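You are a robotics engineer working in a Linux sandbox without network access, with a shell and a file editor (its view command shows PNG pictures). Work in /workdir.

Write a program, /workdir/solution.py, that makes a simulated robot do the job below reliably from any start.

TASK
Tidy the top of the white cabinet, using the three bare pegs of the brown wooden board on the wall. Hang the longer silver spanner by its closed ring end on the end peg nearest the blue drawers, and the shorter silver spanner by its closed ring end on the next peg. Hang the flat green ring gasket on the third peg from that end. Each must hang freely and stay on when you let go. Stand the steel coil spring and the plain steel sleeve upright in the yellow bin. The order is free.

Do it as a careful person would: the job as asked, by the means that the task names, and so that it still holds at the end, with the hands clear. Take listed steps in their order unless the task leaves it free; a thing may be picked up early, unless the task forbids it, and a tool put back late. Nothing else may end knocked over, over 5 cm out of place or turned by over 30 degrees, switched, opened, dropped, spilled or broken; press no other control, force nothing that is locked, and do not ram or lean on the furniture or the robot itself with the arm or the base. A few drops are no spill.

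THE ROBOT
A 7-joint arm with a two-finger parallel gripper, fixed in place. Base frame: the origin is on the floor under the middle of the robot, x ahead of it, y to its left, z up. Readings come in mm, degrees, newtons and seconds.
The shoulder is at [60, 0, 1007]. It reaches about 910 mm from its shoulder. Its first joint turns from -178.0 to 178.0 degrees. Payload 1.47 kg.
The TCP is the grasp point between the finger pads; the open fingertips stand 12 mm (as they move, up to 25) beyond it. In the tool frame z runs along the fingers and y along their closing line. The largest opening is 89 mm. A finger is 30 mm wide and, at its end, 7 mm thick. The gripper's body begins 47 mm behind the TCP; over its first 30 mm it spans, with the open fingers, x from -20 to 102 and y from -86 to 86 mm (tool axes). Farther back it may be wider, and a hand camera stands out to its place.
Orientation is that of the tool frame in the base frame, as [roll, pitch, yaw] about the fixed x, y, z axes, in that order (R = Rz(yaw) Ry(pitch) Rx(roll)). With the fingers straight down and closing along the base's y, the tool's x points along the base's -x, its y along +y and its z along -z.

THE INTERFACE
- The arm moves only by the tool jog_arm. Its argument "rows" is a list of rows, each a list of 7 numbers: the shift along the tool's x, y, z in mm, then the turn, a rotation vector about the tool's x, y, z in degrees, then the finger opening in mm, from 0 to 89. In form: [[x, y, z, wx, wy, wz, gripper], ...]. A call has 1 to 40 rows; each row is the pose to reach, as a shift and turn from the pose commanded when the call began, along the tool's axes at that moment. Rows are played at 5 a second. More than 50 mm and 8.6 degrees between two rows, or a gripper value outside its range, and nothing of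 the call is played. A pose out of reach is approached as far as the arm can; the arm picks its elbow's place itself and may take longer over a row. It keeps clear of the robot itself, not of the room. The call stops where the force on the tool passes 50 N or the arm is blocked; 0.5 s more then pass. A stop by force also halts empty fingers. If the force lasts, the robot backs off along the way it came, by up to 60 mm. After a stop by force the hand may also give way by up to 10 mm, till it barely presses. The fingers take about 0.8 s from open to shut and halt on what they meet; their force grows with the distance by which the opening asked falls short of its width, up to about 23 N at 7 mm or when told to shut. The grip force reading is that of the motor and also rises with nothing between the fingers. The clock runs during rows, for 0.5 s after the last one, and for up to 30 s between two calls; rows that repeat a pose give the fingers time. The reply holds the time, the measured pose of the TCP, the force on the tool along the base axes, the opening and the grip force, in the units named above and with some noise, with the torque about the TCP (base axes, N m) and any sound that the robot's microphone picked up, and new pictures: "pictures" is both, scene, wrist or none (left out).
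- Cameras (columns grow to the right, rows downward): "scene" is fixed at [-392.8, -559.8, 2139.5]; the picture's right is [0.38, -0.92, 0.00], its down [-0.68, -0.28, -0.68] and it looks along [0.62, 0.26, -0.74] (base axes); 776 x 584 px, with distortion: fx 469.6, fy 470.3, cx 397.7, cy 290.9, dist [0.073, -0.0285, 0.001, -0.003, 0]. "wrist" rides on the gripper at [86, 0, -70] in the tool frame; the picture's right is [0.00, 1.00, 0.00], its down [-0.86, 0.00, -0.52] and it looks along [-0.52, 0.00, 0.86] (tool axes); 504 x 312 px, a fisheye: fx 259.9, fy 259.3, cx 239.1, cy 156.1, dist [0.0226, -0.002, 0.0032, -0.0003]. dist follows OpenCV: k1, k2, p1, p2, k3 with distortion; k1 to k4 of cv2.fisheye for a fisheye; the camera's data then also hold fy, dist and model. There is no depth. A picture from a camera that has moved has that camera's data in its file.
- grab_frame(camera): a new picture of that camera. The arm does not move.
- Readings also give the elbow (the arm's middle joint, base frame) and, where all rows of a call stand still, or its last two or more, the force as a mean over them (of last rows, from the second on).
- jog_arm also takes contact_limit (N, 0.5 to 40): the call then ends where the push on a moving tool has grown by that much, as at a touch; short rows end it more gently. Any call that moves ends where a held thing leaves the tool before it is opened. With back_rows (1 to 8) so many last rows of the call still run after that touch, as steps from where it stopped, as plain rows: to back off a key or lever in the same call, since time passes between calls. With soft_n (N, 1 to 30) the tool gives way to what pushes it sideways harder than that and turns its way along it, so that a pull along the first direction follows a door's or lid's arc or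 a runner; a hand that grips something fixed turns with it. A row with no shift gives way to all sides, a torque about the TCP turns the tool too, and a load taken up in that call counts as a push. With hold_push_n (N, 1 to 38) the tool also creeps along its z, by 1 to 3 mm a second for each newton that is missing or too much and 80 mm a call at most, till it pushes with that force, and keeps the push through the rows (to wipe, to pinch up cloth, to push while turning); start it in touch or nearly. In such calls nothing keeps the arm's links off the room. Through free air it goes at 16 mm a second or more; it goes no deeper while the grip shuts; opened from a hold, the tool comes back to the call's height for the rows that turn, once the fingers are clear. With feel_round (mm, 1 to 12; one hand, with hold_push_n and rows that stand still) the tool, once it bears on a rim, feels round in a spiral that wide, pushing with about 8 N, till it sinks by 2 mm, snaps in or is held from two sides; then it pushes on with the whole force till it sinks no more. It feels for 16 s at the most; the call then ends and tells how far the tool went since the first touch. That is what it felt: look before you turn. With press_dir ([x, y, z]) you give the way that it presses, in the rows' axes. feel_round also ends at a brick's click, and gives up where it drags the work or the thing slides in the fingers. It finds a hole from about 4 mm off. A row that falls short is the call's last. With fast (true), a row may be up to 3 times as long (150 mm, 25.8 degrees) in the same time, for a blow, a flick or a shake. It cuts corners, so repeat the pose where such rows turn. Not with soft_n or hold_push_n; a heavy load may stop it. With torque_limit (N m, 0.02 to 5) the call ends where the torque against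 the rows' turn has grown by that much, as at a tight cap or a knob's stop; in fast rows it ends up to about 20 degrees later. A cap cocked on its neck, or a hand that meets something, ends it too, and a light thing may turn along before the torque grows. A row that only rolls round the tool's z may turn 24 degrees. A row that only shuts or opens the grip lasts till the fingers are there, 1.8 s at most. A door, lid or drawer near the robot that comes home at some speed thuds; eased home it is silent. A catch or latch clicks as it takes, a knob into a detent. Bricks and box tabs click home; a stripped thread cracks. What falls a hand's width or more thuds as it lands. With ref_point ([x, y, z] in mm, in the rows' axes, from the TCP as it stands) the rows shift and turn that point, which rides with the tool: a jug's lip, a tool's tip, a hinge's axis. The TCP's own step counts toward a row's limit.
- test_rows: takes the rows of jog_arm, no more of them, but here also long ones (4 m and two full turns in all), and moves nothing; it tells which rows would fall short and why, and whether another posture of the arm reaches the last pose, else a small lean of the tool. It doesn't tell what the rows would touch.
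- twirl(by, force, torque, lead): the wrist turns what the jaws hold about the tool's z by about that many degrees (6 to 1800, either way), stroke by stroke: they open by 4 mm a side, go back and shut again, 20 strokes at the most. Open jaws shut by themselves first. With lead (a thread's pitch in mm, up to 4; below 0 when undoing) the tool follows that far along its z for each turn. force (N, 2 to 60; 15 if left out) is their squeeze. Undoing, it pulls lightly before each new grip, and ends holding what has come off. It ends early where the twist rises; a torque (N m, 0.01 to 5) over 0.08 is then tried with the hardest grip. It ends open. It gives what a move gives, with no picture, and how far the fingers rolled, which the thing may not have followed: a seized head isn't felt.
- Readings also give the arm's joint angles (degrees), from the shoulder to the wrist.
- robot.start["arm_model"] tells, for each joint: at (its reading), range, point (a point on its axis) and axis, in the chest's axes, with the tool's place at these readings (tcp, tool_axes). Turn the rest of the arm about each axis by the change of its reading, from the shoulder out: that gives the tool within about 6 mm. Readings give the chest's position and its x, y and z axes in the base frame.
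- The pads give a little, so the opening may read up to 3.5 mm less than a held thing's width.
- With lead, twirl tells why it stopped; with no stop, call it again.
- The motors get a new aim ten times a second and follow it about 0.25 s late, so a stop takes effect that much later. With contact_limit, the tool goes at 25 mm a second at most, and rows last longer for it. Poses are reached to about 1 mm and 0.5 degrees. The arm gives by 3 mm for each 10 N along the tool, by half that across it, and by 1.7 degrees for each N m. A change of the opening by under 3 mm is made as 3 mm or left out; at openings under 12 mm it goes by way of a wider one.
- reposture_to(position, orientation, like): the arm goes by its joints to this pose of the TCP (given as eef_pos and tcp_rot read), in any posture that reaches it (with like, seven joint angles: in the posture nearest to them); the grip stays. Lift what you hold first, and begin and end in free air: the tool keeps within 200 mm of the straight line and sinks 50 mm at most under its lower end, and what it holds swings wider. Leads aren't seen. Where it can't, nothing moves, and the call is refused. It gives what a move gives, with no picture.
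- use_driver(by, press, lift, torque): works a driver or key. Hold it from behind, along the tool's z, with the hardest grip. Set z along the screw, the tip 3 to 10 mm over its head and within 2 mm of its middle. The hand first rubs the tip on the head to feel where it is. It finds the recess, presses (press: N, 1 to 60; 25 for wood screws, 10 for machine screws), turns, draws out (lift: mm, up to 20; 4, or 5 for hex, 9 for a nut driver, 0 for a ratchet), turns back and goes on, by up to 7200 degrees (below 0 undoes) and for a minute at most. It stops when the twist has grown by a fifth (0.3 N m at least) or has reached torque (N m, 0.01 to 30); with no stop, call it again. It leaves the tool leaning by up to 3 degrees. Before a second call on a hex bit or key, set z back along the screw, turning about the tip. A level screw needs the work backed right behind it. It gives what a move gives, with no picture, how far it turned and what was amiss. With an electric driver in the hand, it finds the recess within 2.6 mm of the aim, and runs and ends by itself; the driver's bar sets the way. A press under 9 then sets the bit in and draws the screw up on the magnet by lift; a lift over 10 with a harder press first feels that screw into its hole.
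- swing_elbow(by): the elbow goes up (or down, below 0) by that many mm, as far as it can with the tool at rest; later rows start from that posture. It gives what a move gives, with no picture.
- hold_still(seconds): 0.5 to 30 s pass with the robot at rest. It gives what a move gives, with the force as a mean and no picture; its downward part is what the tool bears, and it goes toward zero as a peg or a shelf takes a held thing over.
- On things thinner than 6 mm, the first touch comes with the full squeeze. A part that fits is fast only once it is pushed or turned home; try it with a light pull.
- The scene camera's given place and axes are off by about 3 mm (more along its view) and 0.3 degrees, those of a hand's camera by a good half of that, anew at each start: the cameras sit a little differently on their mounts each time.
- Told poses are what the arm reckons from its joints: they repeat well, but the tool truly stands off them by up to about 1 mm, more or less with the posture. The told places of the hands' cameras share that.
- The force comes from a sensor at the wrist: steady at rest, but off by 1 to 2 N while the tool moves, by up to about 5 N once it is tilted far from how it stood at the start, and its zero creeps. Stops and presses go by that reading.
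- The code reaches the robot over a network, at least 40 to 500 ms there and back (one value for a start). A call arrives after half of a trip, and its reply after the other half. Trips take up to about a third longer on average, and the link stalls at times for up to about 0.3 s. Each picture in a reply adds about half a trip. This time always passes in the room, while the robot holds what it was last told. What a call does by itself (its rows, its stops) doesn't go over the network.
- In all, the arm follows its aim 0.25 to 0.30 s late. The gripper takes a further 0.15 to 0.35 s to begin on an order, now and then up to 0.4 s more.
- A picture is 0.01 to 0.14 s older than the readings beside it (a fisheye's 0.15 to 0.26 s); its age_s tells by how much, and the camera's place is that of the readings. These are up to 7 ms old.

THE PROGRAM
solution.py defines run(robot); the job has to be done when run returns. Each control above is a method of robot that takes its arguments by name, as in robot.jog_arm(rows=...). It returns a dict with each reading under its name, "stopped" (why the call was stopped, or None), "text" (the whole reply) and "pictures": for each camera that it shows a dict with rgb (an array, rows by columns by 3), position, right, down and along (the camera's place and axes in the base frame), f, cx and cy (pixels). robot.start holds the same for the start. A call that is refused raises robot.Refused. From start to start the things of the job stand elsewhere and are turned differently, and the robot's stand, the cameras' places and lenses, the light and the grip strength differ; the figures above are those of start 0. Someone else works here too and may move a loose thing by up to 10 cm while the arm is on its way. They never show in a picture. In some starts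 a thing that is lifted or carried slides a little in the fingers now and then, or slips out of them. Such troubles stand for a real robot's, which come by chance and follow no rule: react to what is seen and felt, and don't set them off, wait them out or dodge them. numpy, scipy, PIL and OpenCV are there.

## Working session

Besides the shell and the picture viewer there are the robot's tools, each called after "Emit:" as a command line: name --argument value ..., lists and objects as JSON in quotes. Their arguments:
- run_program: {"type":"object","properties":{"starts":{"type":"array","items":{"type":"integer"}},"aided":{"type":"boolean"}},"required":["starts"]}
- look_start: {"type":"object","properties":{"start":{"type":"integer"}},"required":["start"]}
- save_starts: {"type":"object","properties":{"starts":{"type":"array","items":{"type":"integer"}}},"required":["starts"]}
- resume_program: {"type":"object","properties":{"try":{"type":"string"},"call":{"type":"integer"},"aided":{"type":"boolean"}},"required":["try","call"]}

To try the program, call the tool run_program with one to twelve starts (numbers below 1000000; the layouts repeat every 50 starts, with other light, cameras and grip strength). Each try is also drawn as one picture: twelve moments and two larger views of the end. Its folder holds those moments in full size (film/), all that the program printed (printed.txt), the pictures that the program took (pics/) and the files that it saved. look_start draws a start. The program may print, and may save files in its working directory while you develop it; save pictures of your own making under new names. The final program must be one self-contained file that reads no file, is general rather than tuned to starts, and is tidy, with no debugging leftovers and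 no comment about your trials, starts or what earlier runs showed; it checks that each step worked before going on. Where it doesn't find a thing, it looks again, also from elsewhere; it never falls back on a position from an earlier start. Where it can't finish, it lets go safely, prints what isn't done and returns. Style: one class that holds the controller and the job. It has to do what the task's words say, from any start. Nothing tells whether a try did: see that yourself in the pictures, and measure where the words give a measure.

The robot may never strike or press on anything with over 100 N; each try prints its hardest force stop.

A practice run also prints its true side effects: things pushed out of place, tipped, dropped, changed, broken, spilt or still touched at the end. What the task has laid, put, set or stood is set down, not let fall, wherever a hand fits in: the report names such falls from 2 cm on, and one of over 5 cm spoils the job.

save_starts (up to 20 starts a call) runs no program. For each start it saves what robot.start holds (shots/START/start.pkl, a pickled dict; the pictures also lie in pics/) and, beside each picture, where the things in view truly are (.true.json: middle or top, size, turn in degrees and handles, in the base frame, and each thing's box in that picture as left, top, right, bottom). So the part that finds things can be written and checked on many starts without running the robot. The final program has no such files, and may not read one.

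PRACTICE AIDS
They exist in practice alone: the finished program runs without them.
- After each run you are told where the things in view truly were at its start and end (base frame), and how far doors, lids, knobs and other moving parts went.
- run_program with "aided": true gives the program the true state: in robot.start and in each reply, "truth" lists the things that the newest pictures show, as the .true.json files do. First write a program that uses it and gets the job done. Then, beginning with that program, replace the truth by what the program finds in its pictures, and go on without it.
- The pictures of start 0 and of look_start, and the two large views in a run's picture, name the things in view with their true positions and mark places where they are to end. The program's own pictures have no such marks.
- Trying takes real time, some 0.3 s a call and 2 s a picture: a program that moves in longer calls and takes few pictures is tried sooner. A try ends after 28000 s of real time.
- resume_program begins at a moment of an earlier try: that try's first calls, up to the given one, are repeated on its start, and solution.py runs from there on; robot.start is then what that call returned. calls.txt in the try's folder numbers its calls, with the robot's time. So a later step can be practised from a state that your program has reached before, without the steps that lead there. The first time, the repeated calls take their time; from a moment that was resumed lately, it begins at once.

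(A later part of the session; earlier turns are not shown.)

View /tmp/m.png

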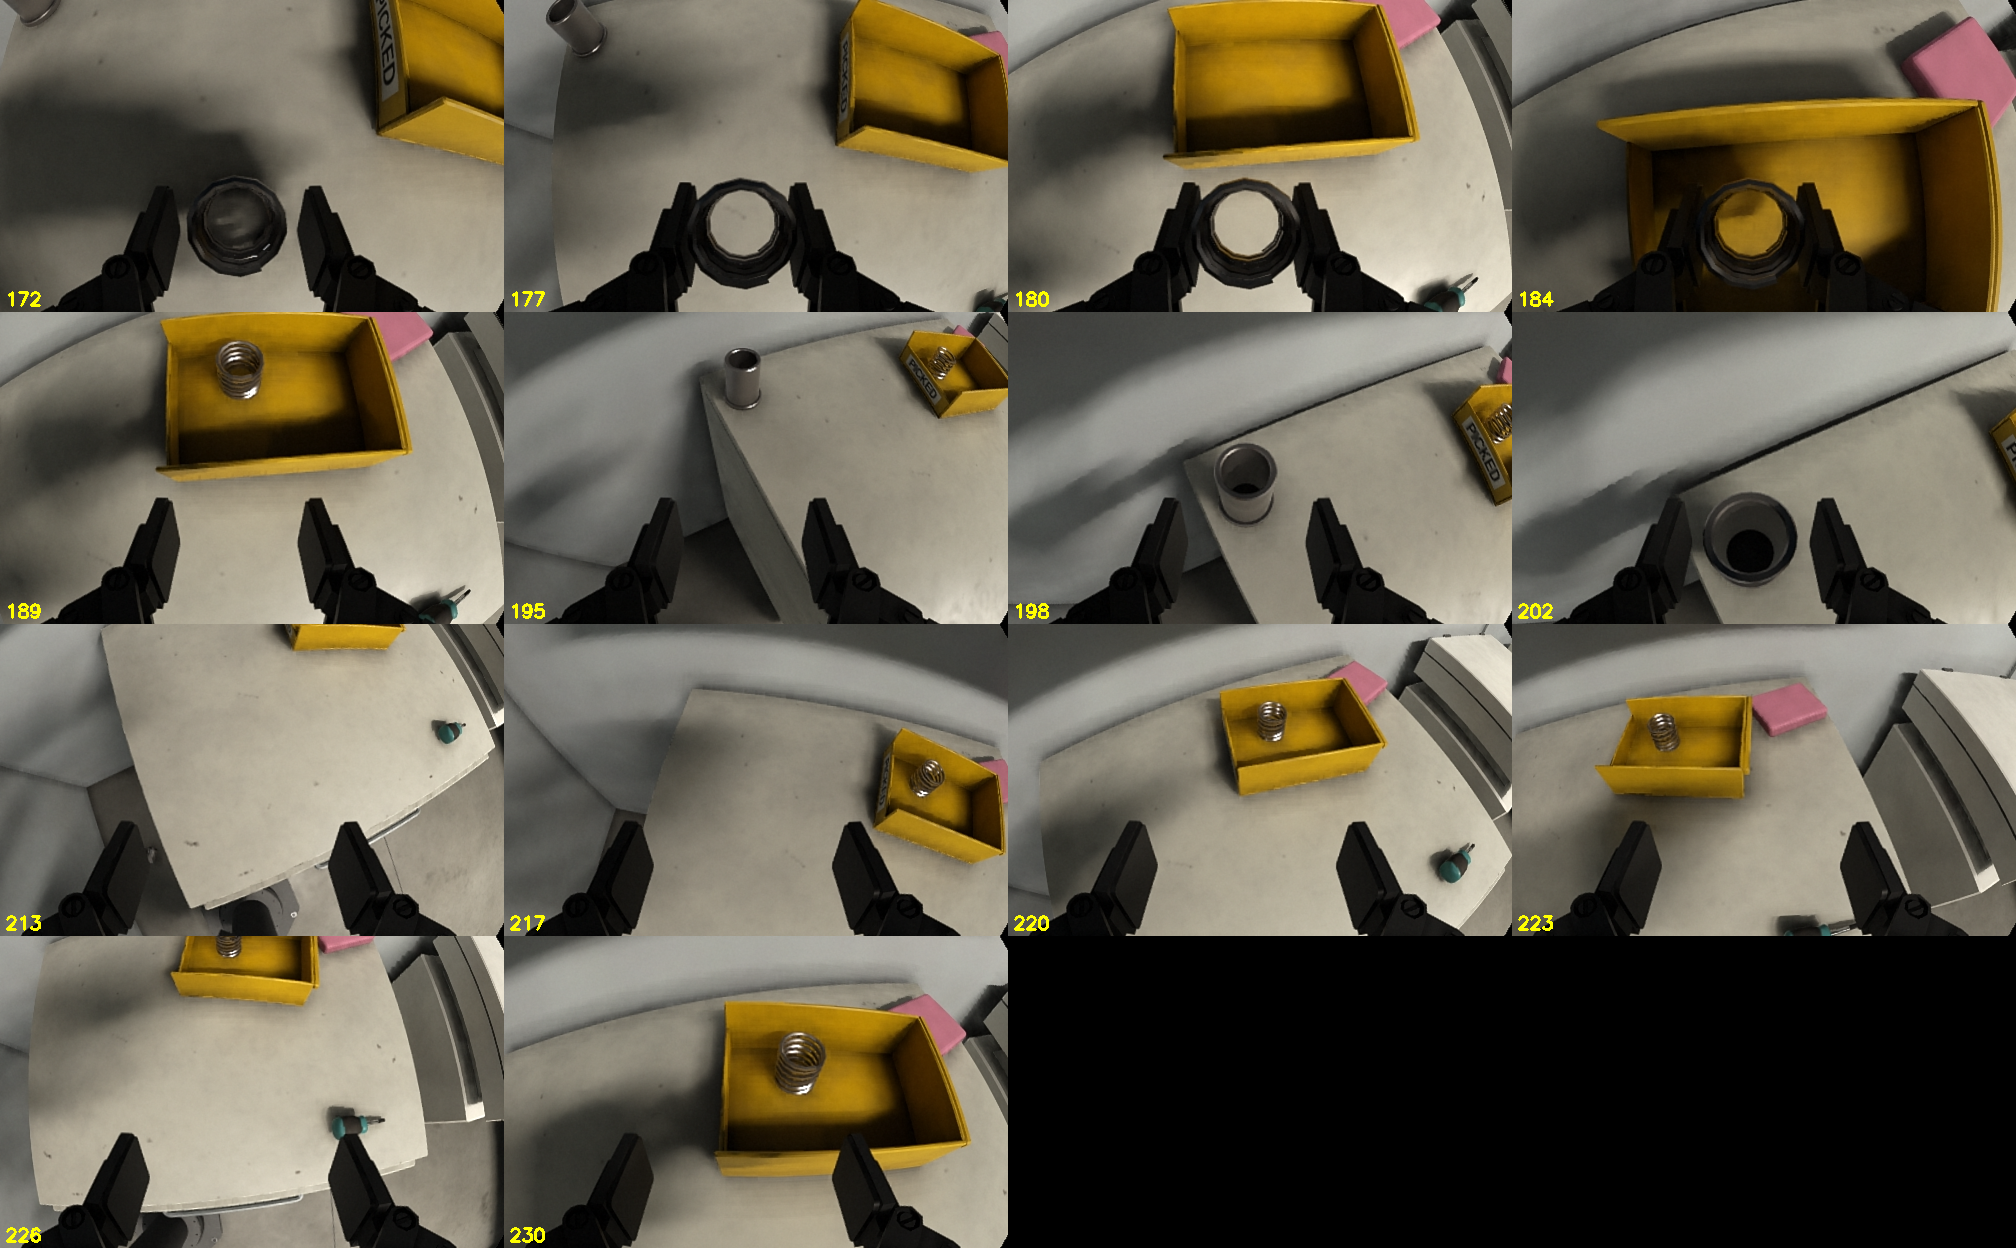

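```bash
cd /workdir && ls && ls src dev && wc -l src/* && cat src/a_head.py
```

```text
dev
pics
runs
shots
solution.py
src
start0
dev:
__pycache__
aided.py
carries.py
collect.py
data.py
feas.py
fing.py
fing2.py
inbin.py
inhand.py
inv.py
lib.py
lie.py
main.py
mont.py
mounts.pkl
off.py
ov.py
peek.py
plotlay.py
rsum.py
scen.json
scen.py
showlog.py
slides.py
t1.py
t10.py
t11.py
t12.py
t13.py
t14.py
t15.py
t16.py
t17.py
t18.py
t19.py
t2.py
t20.py
t21.py
t22.py
t23.py
t24.py
t25.py
t26.py
t27.py
t28.py
t29.py
t3.py
t30.py
t31.py
t32.py
t33.py
t34.py
t4.py
t5.py
t6.py
t7.py
t8.py
t9.py
traced.py
two.sh

src:
a_head.py
b_vision.py
c_motion.py
d_see.py
e_plan.py
f_job.py
  202 src/a_head.py
  170 src/b_vision.py
  380 src/c_motion.py
  401 src/d_see.py
  289 src/e_plan.py
  222 src/f_job.py
 1664 total
"""Tidies the white cabinet: spanners and gasket onto the pegs, spring and sleeve into the bin.

Everything is reckoned in the room frame, in mm and degrees. Its origin is on the floor under the
root of the end peg; x runs along the board towards the blue drawers, y into the board, z up.
The cameras find that frame and the loose things. Each path is checked against a model of the arm,
the hand, the load and the room before the arm is sent along it.
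"""
from functools import cache
from itertools import product
from types import SimpleNamespace as Record

import cv2
import numpy as np
from scipy.ndimage import map_coordinates
from scipy.optimize import least_squares
from scipy.spatial.transform import Rotation

X, Y, UP = np.eye(3)
AS_IT_IS = np.zeros((1, 3)), np.eye(3)[None]

# The fixed furniture, as (lowest corner, highest corner).
TOP = 900.0
BOARD = ((-716, 1, 1199), (66, 14, 1459))
DRAWERS = ((138, -1418, 1200), (372, -458, 1800))
HANDLES = ((100, -1395, 1241), (140, -480, 1740))
CABINET = ((-186, -1284, 0), (363, -585, TOP))
CABINET_FRONT = ((-255, -1284, 0), (-186, -585, 875))
WALLS = (((-2000, 20, 0), (600, 300, 2500)), ((372, -2500, 0), (700, 300, 2500)))

# A peg is a level rod that ends in a lip, which is bent up by 45 degrees.
PEG_PITCH, PEG_HEIGHT, PEG_RADIUS, PEG_SHANK, PEG_LIP = 130.0, 1400.0, 4.0, 69.5, 22.0
LIP_WAY = (Y - UP) / np.sqrt(2)
PEG_TIPS = np.array([(-peg * PEG_PITCH, -PEG_SHANK, PEG_HEIGHT) for peg in range(3)]) - PEG_LIP * LIP_WAY

# Where the gasket's middle passes, from the peg's bend: level over the lip, then down to keep the fingers off it.
GASKET_COURSE = ((0, -58, 8), (0, -48, 8), (0, -37, 8), (0, 0, 4), (0, 12, -8), (0, 30, -14))

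# The bin's outer half sizes, its heights and its wall. Its own x runs towards its low front.
BIN = Record(length=100.0, width=70.0, height=70.0, front=42.0, wall=4.0, lip=8.0)

# Capsules round the arm's links when all joints read zero: link, two ends from the shoulder, radius.
LINKS = ((2, (0, 75, 0), (0, 70, 110), 52), (2, (0, 70, 110), (0, 0, 170), 48),
         (3, (0, 0, 170), (52, 25, 293), 50), (3, (52, 25, 293), (52, -55, 293), 50),
         (4, (52, -62, 293), (-25, -58, 365), 46), (4, (-25, -58, 365), (-25, 0, 375), 47),
         (4, (-25, 0, 375), (-25, 0, 490), 45), (5, (-25, 0, 490), (-25, -45, 570), 42),
         (5, (-25, -45, 570), (-25, -45, 635), 40), (6, (-25, -35, 635), (-25, 25, 635), 43),
         (6, (-25, 10, 635), (-101, 0, 635), 43), (6, (-101, 0, 635), (-101, 0, 725), 40),
         (6, (-25, 10, 640), (-90, 0, 700), 40))

# The hand's camera and its line of sight, in the tool frame.
CAMERA_AT, CAMERA_WAY = np.array([86.0, 0, -70]), np.array([-0.516, 0, 0.856])

# Where the hand's camera is aimed to see all of the top: x, y, its distance, and the tool's tilt.
STATIONS = ((-20, -720, 380, 35), (170, -720, 370, 62), (170, -930, 370, 62), (120, -1120, 380, 62),
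            (-20, -980, 380, 40))

# The space over the top in which the hand is turned level before it takes a load out over the floor.
TURNING_ROOM = ((-90, -1000, 1050), (70, -680, 1250))

# The farthest that the wrist gets from the shoulder.
REACH = 720.0

# Holds on a standing tube: how far under its top, which point of the pads lies there, and the cost.
UPRIGHT_HOLDS = ((18, (0, 0, 8), 0), (9, (0, 0, 12), 3), (6, (-6, 0, 13), 7))

# Holds on a lying tube: the tool's tilt from the tube's axis, and its roll. At a roll of 90 it takes the two ends.
LYING_HOLDS = (*product((56, 65, 75, 90, 105, 120, 135, 145, 155), [0]), (90, 90), (90, -90),
               *product((22, 29, 36, 45, 60, 75, 90, 105, 120, 130), [180]))

# How many random holds are weighed as well, for a tube that lies with little room round it.
TIGHT_HOLDS = 400

# Merits are counted in mm of clearance.
LEAST_GAP, GOOD_GAP, EASY, PARKING_COST = 3.0, 14.0, 28.0, 8.0

MOST_SETBACKS, MOST_MISSES, MOST_VAIN_SURVEYS = 30, 7, 3


class Setback(Exception):
    """A step did not work; the text says what was seen or felt."""


def unit(vector):
    return np.asarray(vector, float) / np.linalg.norm(vector, axis=-1, keepdims=True)


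def heading(degrees):
    """Level unit vectors at these angles from x."""
    angle = np.radians(degrees)
    return np.stack([np.cos(angle), np.sin(angle), 0 * angle], -1)


def bearing(vector):
    return np.degrees(np.arctan2(vector[1], vector[0]))


def turn(axis, degrees):
    return Rotation.from_rotvec(unit(axis) * np.radians(degrees)).as_matrix()


def aim(z, x):
    """The frame with this z whose x lies nearest to the given one."""
    z = unit(z)
    x = unit(x - np.dot(x, z) * z)
    return np.column_stack([x, np.cross(z, x), z])


def leaning(azimuth, tilt):
    """The tool frame that leans from straight down towards the azimuth, camera uppermost."""
    return turn(UP, azimuth) @ turn(-Y, tilt) * (1, -1, -1)


def axes_of(thing):
    """A thing's own axes. A tube's z runs from its foot to its top; where it lies, its x points down."""
    return turn(UP, thing.yaw) @ turn(Y, thing.tilt)


def lies(tilt):
    """Whether a tube with this tilt lies on its side; at 180 it stands on its head."""
    return 0 < tilt < 180


def facing_board(pitch):
    """The frame whose z points at the board and down by the pitch, with x uppermost."""
    return leaning(90, 90 - pitch)


def in_steps(poses, step, angle):
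    """The poses after the first, with so many put between that no step is longer than given."""
    steps = []
    for (start, first), (end, last) in zip(poses, poses[1:]):
        twist = Rotation.from_matrix(first.T @ last).as_rotvec()
        count = int(np.ceil(max(np.linalg.norm(end - start) / step,
                                np.degrees(np.linalg.norm(twist)) / angle, 1e-6)))
        steps += [(start + (end - start) * part, first @ Rotation.from_rotvec(twist * part).as_matrix())
                  for part in np.arange(1, count + 1) / count]
    return steps


def capsule(start, end, radius):
    """A row of balls (x, y, z, radius) from start to end."""
    count = int(np.linalg.norm(np.subtract(end, start)) / radius * 1.2) + 2
    return np.column_stack([np.linspace(start, end, count), np.full(count, radius)])


def prism(middle, half, yaw=0.0, rounding=0.0):
    """An upright block, grown sideways by the rounding."""
    return [*middle, *half, np.radians(yaw), rounding]


def block(corners, grown=0.0):
    low, high = np.array(corners, float)
    return prism((low + high) / 2, (high - low) / 2 + grown)


def gaps(points, prisms):
    """The signed distance from each point to the nearest of the prisms; 120 if it is more."""
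    prisms = np.array(prisms, np.float32)
    low, high = points.reshape(-1, 3).min(0), points.reshape(-1, 3).max(0)
    sine, extent = np.abs(np.sin(prisms[:, 6:7])), prisms[:, 3:6] + prisms[:, 7:]
    extent = extent + sine * prisms[:, [4, 3, 5]] + 120
    near = ((prisms[:, :3] + extent > low) & (prisms[:, :3] - extent < high)).all(1)
    x, y, z, half_x, half_y, half_z, yaw, rounding = prisms[near].T
    points = points.astype(np.float32)[..., None, :]
    dx, dy = points[..., 0] - x, points[..., 1] - y
    along = np.abs(dx * np.cos(yaw) + dy * np.sin(yaw)) - half_x
    across = np.abs(dy * np.cos(yaw) - dx * np.sin(yaw)) - half_y

    def join(a, b):
        return np.sqrt(np.maximum(a, 0) ** 2 + np.maximum(b, 0) ** 2) + np.minimum(np.maximum(a, b), 0)

    return join(join(along, across) - rounding, np.abs(points[..., 2] - z) - half_z).min(-1, initial=120)


def inside_top(points):
    """How far points are inside the edges of the cabinet's top, as seen from above."""
    low, high = np.array(CABINET)[:, :2]
    return np.minimum(points[..., :2] - low, high - points[..., :2]).min(-1)


def fingertip(opening):
    """How far the fingertips stand beyond the TCP; they swing on links of 55 mm."""
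    return np.sqrt(55.0 ** 2 - (opening / 2 - 9) ** 2) - 30


@cache
def hand_balls(opening):
    """Balls that fill the wrist, the gripper and its camera, in the tool frame."""
    tip, half = fingertip(opening), opening / 2
    finger = [capsule((-11.5, half + 3.5, tip - back), (11.5, half + 3.5, tip - back), 3.5) for back in (3, 8)]
    finger += [capsule((x, half + 7, tip - 16), (x, half + 7, tip - 42), 7.5) for x in (-8.5, 0, 8.5)]
    for x in (-6, 6):
        knuckle = (x, half + 43 - 0.11 * opening, tip - 65 - 0.16 * opening)
        finger += [capsule((x, half + 9, tip - 44), knuckle, 9), capsule(knuckle, (x, 45, -88), 9)]
    finger = np.vstack(finger)
    body = [capsule((x, -43, -54), (x, 43, -54), 9) for x in (-11, 11)]
    body += [capsule((0, radius - 54, z), (0, 54 - radius, z), radius)
             for z, radius in ((-68, 23), (-88, 28), (-110, 33), (-135, 39), (-165, 41))]
    body.append(capsule((0, 0, -190), (0, 0, -247), 40))
    camera = [capsule((86, 0, -70), (90, 0, -76), 20), capsule((35, 0, -130), (80, 0, -85), 8)]
    return np.vstack([finger, finger * (1, -1, 1, 1), *body, *camera])
```

```bash
cd /workdir && cat src/d_see.py
```

```text
    # ---------------------------------------------------------------- matching outlines to pictures

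    def view(self, picture):
        """A picture made ready for matching, with what the hand covers counted as unseen."""
        logs = np.log(cv2.GaussianBlur(picture["rgb"].astype(np.float32), (0, 0), 0.6) + 12)
        view = Record(**picture, logs=logs, tables={}, on_hand=picture["model"] == "fisheye")
        view.doubt = 0 if view.on_hand else 3
        view.depth = np.zeros(logs.shape[:2], np.float32)
        view.depth[2:-2, 2:-2] = np.inf
        return self.hidden(view, placed(hand_balls(round(self.reading["gripper_width"])), *self.pose))

    def camera(self, view):
        """A view's place and axes in the room."""
        axes = self.base_axes @ np.column_stack([view.right, view.down, view.along])
        at = self.base_at + self.base_axes @ view.position
        if view.on_hand:
            return at + axes @ self.mount[:3], axes @ Rotation.from_rotvec(self.mount[3:], degrees=True).as_matrix()
        return at, axes

    def hidden(self, view, balls, nearer=0.0):
        """The view with whatever is behind these balls, or less than so much before them, counted as unseen."""
        eye, axes = self.camera(view)
        local, depth = (balls[:, :3] - eye) @ axes, np.full_like(view.depth, np.inf)
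        distances, (columns, rows) = np.linalg.norm(local, axis=1), pixels(view, local)
        for ball in np.argsort(-distances):
            distance, radius = distances[ball], balls[ball, 3]
            if local[ball, 2] > 0.3 * distance > 0.6 * radius:
                cv2.circle(depth, (round(columns[ball]), round(rows[ball])), round(view.f * radius / distance + 2),
                           distance - radius - nearer, -1)
        return Record(**{**vars(view), "depth": np.minimum(depth, view.depth)})

    def cast(self, view, samples, at, axes):
        """Where samples show in a view for each pose, which way they run, and how much each counts.

        For a round thing only its axis is given; the samples are then turned about it to face the camera.
        """
        eye, camera = self.camera(view)
        if axes.ndim == 2:
            side = unit(np.cross(axes, at - eye) + 1e-9)
            axes = np.stack([np.cross(side, axes), side, axes], -1)
        kind = np.float32 if len(at) > 1 else float
        to_camera, place = (axes.transpose(0, 2, 1) @ camera).astype(kind), ((at - eye) @ camera).astype(kind)
        point, way, front, back = samples.astype(kind).transpose(1, 0, 2)
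        local = point @ to_camera + place[:, None]
        column, row = pixels(view, local)
        right, down = np.subtract(pixels(view, local + way @ to_camera), (column, row))
        height, width = view.depth.shape
        cell = np.clip(row + 0.5, 0, height - 1).astype(int) * width + np.clip(column + 0.5, 0, width - 1).astype(int)
        distance, sight = np.sqrt(np.einsum("nsi,nsi->ns", local, local)), (to_camera @ place[..., None])[..., 0]
        facing = (sight @ front.T + (point * front).sum(1) <= 0) & (sight @ back.T + (point * back).sum(1) >= 0)
        seen = facing & (distance < view.depth.ravel()[cell])
        return Record(column=column, row=row, cell=cell, angle=np.arctan2(down, right), distance=distance[seen],
                      facing=facing, weight=seen * np.minimum(np.hypot(right, down), 1))

    def agreement(self, views, outline, at, axes, slack, wholly=0.0):
        """How well the pictures bear an outline out at each pose, from 0 to 1, if it may be off by the slack (mm).

        With wholly, edges that should show but are in none of the pictures count so much against it.
        """
        found, weight = np.zeros(len(at)), np.zeros(len(at))
        for look, samples in outline:
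            look, play, worth = ("plain", max(slack, RIB_PLAY), RIB_WORTH) if look == "ribbed" else (look, slack, 1)
            shown, facing = np.zeros((2, len(at), len(samples)), np.float32)
            for view in views:
                cast = self.cast(view, samples, at, axes)
                shown += cast.weight
                facing += cast.facing / len(views)
                if len(cast.distance):
                    spread = play * view.f / np.median(cast.distance[::7]) + view.doubt
                    table = edge_table(view, look, max(s for s in (0, 1, 2, 3, 4, 6, 9, 13, 19) if s <= spread + 0.3))
                    clear = table.ravel()[sixteenth(cast.angle) * view.depth.size + cast.cell]
                    found += worth * (cast.weight * clear).sum(1)
            weight += (shown + 0.08 + wholly * facing * (shown == 0)).sum(1)
        return found / weight / 255

    def fit(self, views, outline, place, start, reach, step, beam=40, wholly=0.0, pull=0.0):
        """The values, within reach of the start, that place an outline best, and how well it fits there.

        place turns rows of values into poses. The search narrows from a grid with the given steps, each of
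        which should move the outline by about as many mm as the first. Straying from the start costs up to the pull.
        """
        step = np.array(step, float)
        spans = [np.arange(-count, count + 1) for count in np.round(reach / np.where(step, step, np.inf))]
        grid = np.array(list(product(*spans)))
        around = np.array(list(product(*[(-1, 0, 1) if size else (0,) for size in step])))
        while True:
            values = start + grid * step
            scores = np.concatenate([self.agreement(views, outline, *place(part), 0.6 * step[0], wholly)
                                     for part in np.array_split(values, len(values) // 2000 + 1)])
            scores -= pull * np.minimum(step[0] * np.linalg.norm(grid, axis=1) / 15, 1)
            best = np.argsort(-scores)[:beam]
            if step[0] < 0.3:
                return values[best[0]], scores[best[0]]
            grid = np.unique((2 * grid[best, None] + around).reshape(-1, len(step)), axis=0)
            step, beam = step / 2, max(beam // 2, 6)

    def edge_marks(self, view, look, samples, reach):
        """The samples of the room that have a clear edge within reach (pixels), with its place and normal."""
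        cast = self.cast(view, samples, *AS_IT_IS)
        normals = np.column_stack([-np.sin(cast.angle[0]), np.cos(cast.angle[0])])
        offsets = np.linspace(-reach, reach, 4 * reach + 1)
        spots = np.column_stack([cast.column[0], cast.row[0]])[:, None] + offsets[:, None] * normals[:, None]
        layers = np.broadcast_to(sixteenth(cast.angle).T, spots.shape[:2])
        clear = map_coordinates(edge_table(view, look, 0), [layers, spots[..., 1], spots[..., 0]], float, order=1)
        peak = np.maximum(clear - 0.75 * clear.max(1, keepdims=True), 0) + 1e-9
        peak *= np.abs(offsets - offsets[clear.argmax(1), None]) < 1.6
        marks = (spots * peak[..., None]).sum(1) / peak.sum(1)[:, None]
        weights = np.sqrt(cast.weight[0] * clear.max(1) / 255)
        kept = (weights > 0) & (clear.max(1) > 70)
        return Record(view=view, samples=samples[kept], marks=marks[kept], normals=normals[kept], weights=weights[kept])

    # ---------------------------------------------------------------- finding the room

    def look(self, camera="wrist", at_load=False):
        """A new view, once the arm is at rest. Unless it is to show the load, what that covers counts as unseen."""
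        self.call("hold_still", seconds=0.5)
        view = self.view(self.robot.grab_frame(camera=camera)["pictures"][camera])
        return view if at_load else self.past_load(view)

    def past_load(self, view):
        return self.hidden(view, placed(self.load.hold.balls, *self.pose)) if self.load else view

    def look_down(self, x, y, distance, tilt, swing=0.0):
        """A view of a spot on the top, in a list that is empty if the arm can't get one."""
        target = np.array([x, y, TOP])
        radial = bearing(target - self.base_at)
        leanings = [(radial * part + swing, tilt + off) for off in (0, -10, 10, -20) for part in (0.5, 0, 1, 1.5)]
        return [self.look()] if self.face(target, distance, leanings) else []

    def look_at_pegs(self, azimuth, peg=1):
        """A view of a peg and its neighbours, in a list that is empty if the arm can't get one."""
        target = np.array([-peg * PEG_PITCH, -40, PEG_HEIGHT - 30])
        return [self.look()] if self.face(target, 300, [(azimuth, tilt) for tilt in (82, 75, 100)]) else []

    @property
    def stand(self):
        """Where the robot stands in the room: x, y and yaw."""
        return np.array([*self.base_at[:2], bearing(self.base_axes[:, 0])])

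    @stand.setter
    def stand(self, values):
        self.base_at, self.base_axes = np.array([values[0], values[1], 0.0]), turn(UP, values[2])

    def fit_stand(self, views, outline, start, reach, step, wholly=0.0):
        """Takes the stand from which the room's outline fits best, and tells how well."""
        def place(values):
            axes = self.base_axes @ turns_about(UP, -values[:, 2])
            return self.base_at - (axes[..., :2] @ values[:, :2, None])[..., 0], axes

        self.stand, score = self.fit(views, outline, place, start, reach, (step, step, step / 15), 200, wholly)
        return score

    def find_room(self):
        """Finds where the robot stands: roughly with the fixed camera, then from the board with the hand's."""
        if not any(self.fit_stand([self.look("scene")], furniture_outline(), (-450, -600, 0), (400, 400, 180), 50, 0.5)
                   > 0.18 for _ in range(3)):
            raise Setback("the board, the drawers and the cabinet were not found")
        rough = self.stand
        for azimuth in (105, 70, 90, 120, 55):
            self.board_views += self.look_at_pegs(azimuth)
            if len(self.board_views) > 1:
                if self.fit_stand(self.board_views, room_outline(), rough, (40, 40, 3), 10) > 0.25:
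                    return
                self.stand = rough
        raise Setback("the pegs were not found")

    def calibrate(self, views):
        """Adjusts the robot's stand, and how the hand's camera sits, till the room's edges agree in all views."""
        def misses(values):
            self.mount, self.stand = values[:6], values[6:]
            found = [self.mount / (2, 2, 3, 0.25, 0.25, 0.25)]
            for edges in marked:
                cast = self.cast(edges.view, edges.samples, *AS_IT_IS)
                off = ((np.column_stack([cast.column[0], cast.row[0]]) - edges.marks) * edges.normals).sum(1)
                found.append(edges.weights * off / (1 + (off / 0.7) ** 2) ** 0.35)
            return np.concatenate(found)

        for reach in (6, 4, 3, 2):
            marked = [self.edge_marks(view, *part, reach) for view, part in product(views, room_outline())]
            values = least_squares(misses, [*self.mount, *self.stand], max_nfev=6).x
            self.mount, self.stand = values[:6], values[6:]

    # ---------------------------------------------------------------- finding things

    def in_bin(self, points):
        """Whether points are over the bin's floor."""
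        if self.bin.at is None:
            return np.zeros(points.shape[:-1], bool)
        return (np.abs((points - self.bin.at) @ turn(UP, self.bin.yaw))[..., :2] < (BIN.length, BIN.width)).all(-1)

    def floor(self, points):
        """The height of what a thing rests on at these points."""
        return TOP + BIN.wall * self.in_bin(points)

    def locate(self, thing, views, tilt, reach=None, wholly=0.0):
        """A thing's best place in the views: within reach (mm) of where it was, or else anywhere on the top.

        The spring's ends look alike; if it lies, its foot is taken to be the one nearer to where it left the hand.
        """
        ahead = -thing.height / 2 if lies(tilt) else getattr(thing, "span", 0) / 2
        turning = 1.7 if lies(tilt) else 0.5 * (thing.kind in ("spanner", "bin"))
        (low, high), margin = np.array(CABINET)[:, :2], 10 if tilt else 20

        def place(values):
            middle = np.column_stack([np.clip(values[:, :2], low + margin, high - margin), np.full(len(values), TOP)])
            if thing is not self.bin:
                middle[:, 2] = self.floor(middle) + (thing.foot if lies(tilt) else thing.height * bool(tilt))
            return middle + ahead * heading(values[:, 2]), posed(thing, turns_about(UP, values[:, 2]) @ turn(Y, tilt))

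        def best(start, reach, step, *how):
            values, score = self.fit(views, outline_of(thing, bool(tilt)), place, start, reach,
                                     (step, step, turning * step), *how)
            return Record(at=place(values[None])[0][0], yaw=values[2], tilt=tilt, score=score, values=values)

        if reach:
            start = [*(thing.at - ahead * heading(thing.yaw))[:2], thing.yaw]
            return best(start, (reach, reach, min(reach * turning, 50)), max(reach / 5, 3), 40, wholly,
                        0.045 + reach / 2500)
        step = 12 if lies(tilt) else 20 if turning else 8
        found = best([*(low + high) / 2, 0], (*(high - low) / 2, 180), step, 300, 1.0)
        if turning:
            turned = best(found.values + (0, 0, 180), (12, 12, 12 * turning), 3, 40, 1.0)
            if thing is self.spring and thing.left_at is not None:
                return min(found, turned, key=lambda it: np.linalg.norm(it.at - thing.left_at))
            return max(found, turned, key=lambda it: it.score)
        return found

    def unhidden(self, views, thing):
        """The views without what the other things cover or lie close behind."""
        others = [placed(self.thing_balls(other), other.at, axes_of(other)) for other in self.things
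                  if other is not thing and other.at is not None and other.at[2] < TOP + 100]
        others += [[(*patch[:3], 22)] for patch in self.clutter]
        if others:
            views = [self.hidden(view, np.vstack(others) + (0, 0, 0, 6), 30) for view in views]
        if thing is not self.bin and self.bin.at is not None:
            views = [self.hidden(view, placed(bin_balls(), self.bin.at, turn(UP, self.bin.yaw)), 3) for view in views]
        return views

    def coloured_things(self, views):
        """Prisms over the coloured things that the views show on the top. Yellow is the bin or its reflection."""
        low, high = np.array(CABINET)[:, :2]
        cells = np.stack(np.meshgrid(*[np.arange(a, b, 5) for a, b in zip(low, high)]), -1)
        samples = np.zeros((cells.size // 2, 4, 3))
        samples[:, 0, :2], samples[:, 0, 2], samples[:, 1] = cells.reshape(-1, 2), TOP + 15, X
        coloured, seen = np.zeros(len(samples)), np.zeros(len(samples))
        for view in views:
            cast = self.cast(view, samples, *AS_IT_IS)
            visible, tints = cast.weight[0] > 0, np.diff(view.logs).reshape(-1, 2)[cast.cell[0]]
            if visible.any():
                tints = tints - np.median(tints[visible], 0)
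                coloured += visible * (np.linalg.norm(tints, axis=1) > 0.2) * (tints[:, 1] > -0.1)
                seen += visible
        points = samples[:, 0] - UP * 15
        marked = (coloured > 0.7 * seen) & (gaps(points, self.obstacles(["top"])) > 12) & ~self.in_bin(points)
        count, labels = cv2.connectedComponents(np.uint8(marked).reshape(cells.shape[:2]))
        patches = [cv2.minAreaRect(np.float32(cells[labels == label])) for label in range(1, count)
                   if (labels == label).sum() >= 6]
        return [prism((*middle, TOP + 18), (*np.divide(size, 2), 18), yaw, 20) for middle, size, yaw in patches]

    def search(self, thing, views):
        """Finds a thing on the top; a tube may stand, either way up, or lie. A doubtful place gets a closer look."""
        for distance, swing in ((260, 0), (300, 25), (None, None)):
            open_views = self.unhidden(views, thing)
            found = self.locate(thing, open_views, 0)
            if thing is self.sleeve and thing.left_at is not None:
                found = max(found, self.locate(thing, open_views, 180), key=lambda it: it.score)
            if found.score < thing.clear and thing.kind == "tube":
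                found = max(found, self.locate(thing, open_views, thing.lying), key=lambda it: it.score)
            if found.score >= thing.clear or not distance:
                break
            views += self.look_down(*found.values[:2], distance, 50, swing)
        if found.score > (0.85 - 0.05 * self.vain_surveys) * thing.clear:
            thing.at, thing.yaw, thing.tilt = found.at, found.yaw, found.tilt
        thing.done = thing.done and thing.at is not None and not thing.tilt and self.in_bin(thing.at)

    def survey(self):
        """Looks over the top, from other places each time, and finds all that lies or stands there."""
        sought = [thing for thing in (self.bin, self.gasket, self.long, self.short, self.sleeve, self.spring)
                  if not (self.load and self.load.thing is thing or thing.done and thing.kind != "tube")]
        for thing in sought:
            thing.at = None
        self.clutter, views = [], []
        for station in STATIONS:
            change = self.random.uniform(-1, 1, 5) * (20, 20, 0, 5, 15) * bool(self.surveys)
            views += self.look_down(*change + (*station, 0))
        self.surveys += 1
        self.calibrate(self.board_views + views)
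        for thing in sought:
            if thing.kind not in ("bin", "gasket") and not self.clutter:
                self.clutter = self.coloured_things(self.unhidden(views, None))
            self.search(thing, views)
        self.stale = False
        missing = [thing for thing in sought if thing.at is None and thing.kind in ("spanner", "gasket")]
        for view, thing in product(self.look_at_pegs(self.random.uniform(70, 110)) if missing else (), missing):
            thing.done = self.seen_done(thing, view)

    def see_again(self, thing, within=8.0, view=None):
        """Looks from where the hand is whether a thing is still within so many mm of its place, and notes it anew."""
        views = self.unhidden([view or self.look()], thing)
        found = self.locate(thing, views, thing.tilt, 100 if thing is self.bin else within + 7)
        if found.score < 0.7 * thing.clear or np.linalg.norm(found.at - thing.at) > within:
            self.stale = True
            raise Setback(f"the {thing.name} is not seen where it was")
        if thing is not self.bin:
            thing.at, thing.yaw = found.at, found.yaw

    def see_around(self, thing):
        """Looks whether a thing that is to be taken, and all that stands near the hand, is still in its place.

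        A neighbour counts as moved only if it is clearly seen elsewhere, and only at the first two attempts.
        """
        view = self.look()
        self.see_again(thing, view=view)
        for other in (self.bin, self.sleeve, self.spring) if thing.misses < 3 else ():
            if other is thing or other.at is None or other.tilt or np.linalg.norm(other.at - self.pose[0]) > 330:
                continue
            found = self.locate(other, self.unhidden([view], other), 0, 100, 0.2)
            if found.score > 0.75 * other.clear and np.linalg.norm(found.at - other.at) > 25:
                self.stale = True
                raise Setback(f"the {other.name} has been moved")

    def see_load(self, view):
        """Takes the hold that a flat load is seen to be in, if it is seen clearly, and tells whether it was."""
        (at, frame), thing, hold = self.pose, self.load.thing, self.load.first_hold
        pads = np.array([0, 0, fingertip(self.load.width) - 3])

        def in_tool(values):
            shifts, turns = np.minimum(values[:, :3], (99, 99, 3)), turns_about(Y, values[:, 3])
            return pads + shifts - turns @ (pads + hold.offset @ hold.frame), turns @ hold.frame.T

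        def place(values):
            middles, axes = in_tool(values)
            return at + middles @ frame.T, frame @ axes

        values, score = self.fit([view], outline_of(thing), place, (0, 0, 1, 0), (24, 0, 12, 30), (3, 2, 3, 2),
                                 150, 0.2, 0.03)
        if score > 0.7 * thing.clear:
            (middle,), (axes,) = in_tool(values[None])
            self.load.hold = self.hold_of(thing, -middle @ axes, axes.T, hold.width)
        return score > 0.7 * thing.clear

    def see_slide(self, view):
        """Looks whether a tube has slid down in the fingers, which is a setback: it has to be taken anew.

        Its top is the widest ring that shows clearly. If none does, it has turned as well.
        """
        (at, frame), thing, hold = self.pose, self.load.thing, self.load.hold
        axes, slides = frame @ hold.frame.T, np.arange(-4, 43, 2.0)
        shifts = np.array(list(product(-slides, np.arange(-6, 6.1, 0.75), np.arange(-2, 2.1, 0.5))))[:, (1, 2, 0)]
        scores = self.agreement([view], [("plain", arc(UP * (thing.height - 1), thing.outer, 36))],
                                at + (shifts - hold.offset) @ axes.T, np.tile(axes[:, 2], (len(shifts), 1)), 0)
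        scores = scores.reshape(len(slides), -1).max(1)
        slide = slides[np.argmax(scores > 0.7 * scores.max())] if scores.max() > 0.37 else 20
        if slide > 11:
            self.load.hold = self.hold_of(thing, hold.offset + UP * slide, hold.frame, hold.width)
            self.load.later = self.load.first_hold
            raise Setback(f"the {thing.name} has slid down in the fingers")

    def see_tip(self, view, peg):
        """Notes where a peg's tip is seen, if it is seen clearly."""
        def place(values):
            return values, np.broadcast_to(np.eye(3), (len(values), 3, 3))

        tip, score = self.fit([view], [("plain", peg_outline())], place, PEG_TIPS[peg], (4, 0, 4), (1, 0, 1))
        if score > 0.3:
            self.tips[peg] = tip

    def seen_done(self, thing, view):
        """Whether a view shows a thing hanging on its peg, or standing in the bin; if so, notes its place."""
        def place(values):
            axes = turns_about(Y, values[:, 1]) @ turns_about(UP, values[:, 2]) @ turns_about(X, values[:, 3])
            axes = axes @ aim(-Y, UP)
            rest = PEG_TIPS[thing.peg] * X + values[:, :1] * Y + UP * (PEG_HEIGHT + PEG_RADIUS)
            return rest - axes @ (thing.inner, 0, thing.height / 2), axes

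        if thing.kind == "tube":
            found = self.locate(thing, self.unhidden([view], thing), 0, 15, 0.5)
            at, seen = found.at, found.score > 0.9 * thing.clear and self.in_bin(found.at)
        else:
            values, score = self.fit([view], outline_of(thing), place, (-40, 0, 0, 0), (36, 6, 32, 4), (6, 3, 8, 4),
                                     100, 0.5)
            at, seen = place(values[None])[0][0], score > 0.7 * thing.clear
        if seen:
            thing.at = at
        return seen

    def confirm(self, things):
        """Checks that things are where they belong: from here, and then from elsewhere. Any other is a setback."""
        view = self.look()
        doubtful = [thing for thing in things if not self.seen_done(thing, view)]
        for thing, swing in product(list(doubtful), (0, -20, 20)):
            if thing in doubtful:
                for view in (self.look_down(*thing.at[:2], 260, 45, swing) if thing.kind == "tube"
                             else self.look_at_pegs(90 + swing, thing.peg)):
                    doubtful = [other for other in doubtful if not self.seen_done(other, view)]
        for thing in doubtful:
            if thing.kind != "tube":
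                thing.done = False
        if doubtful:
            raise Setback(f"the {doubtful[0].name} is not seen where it belongs")
```

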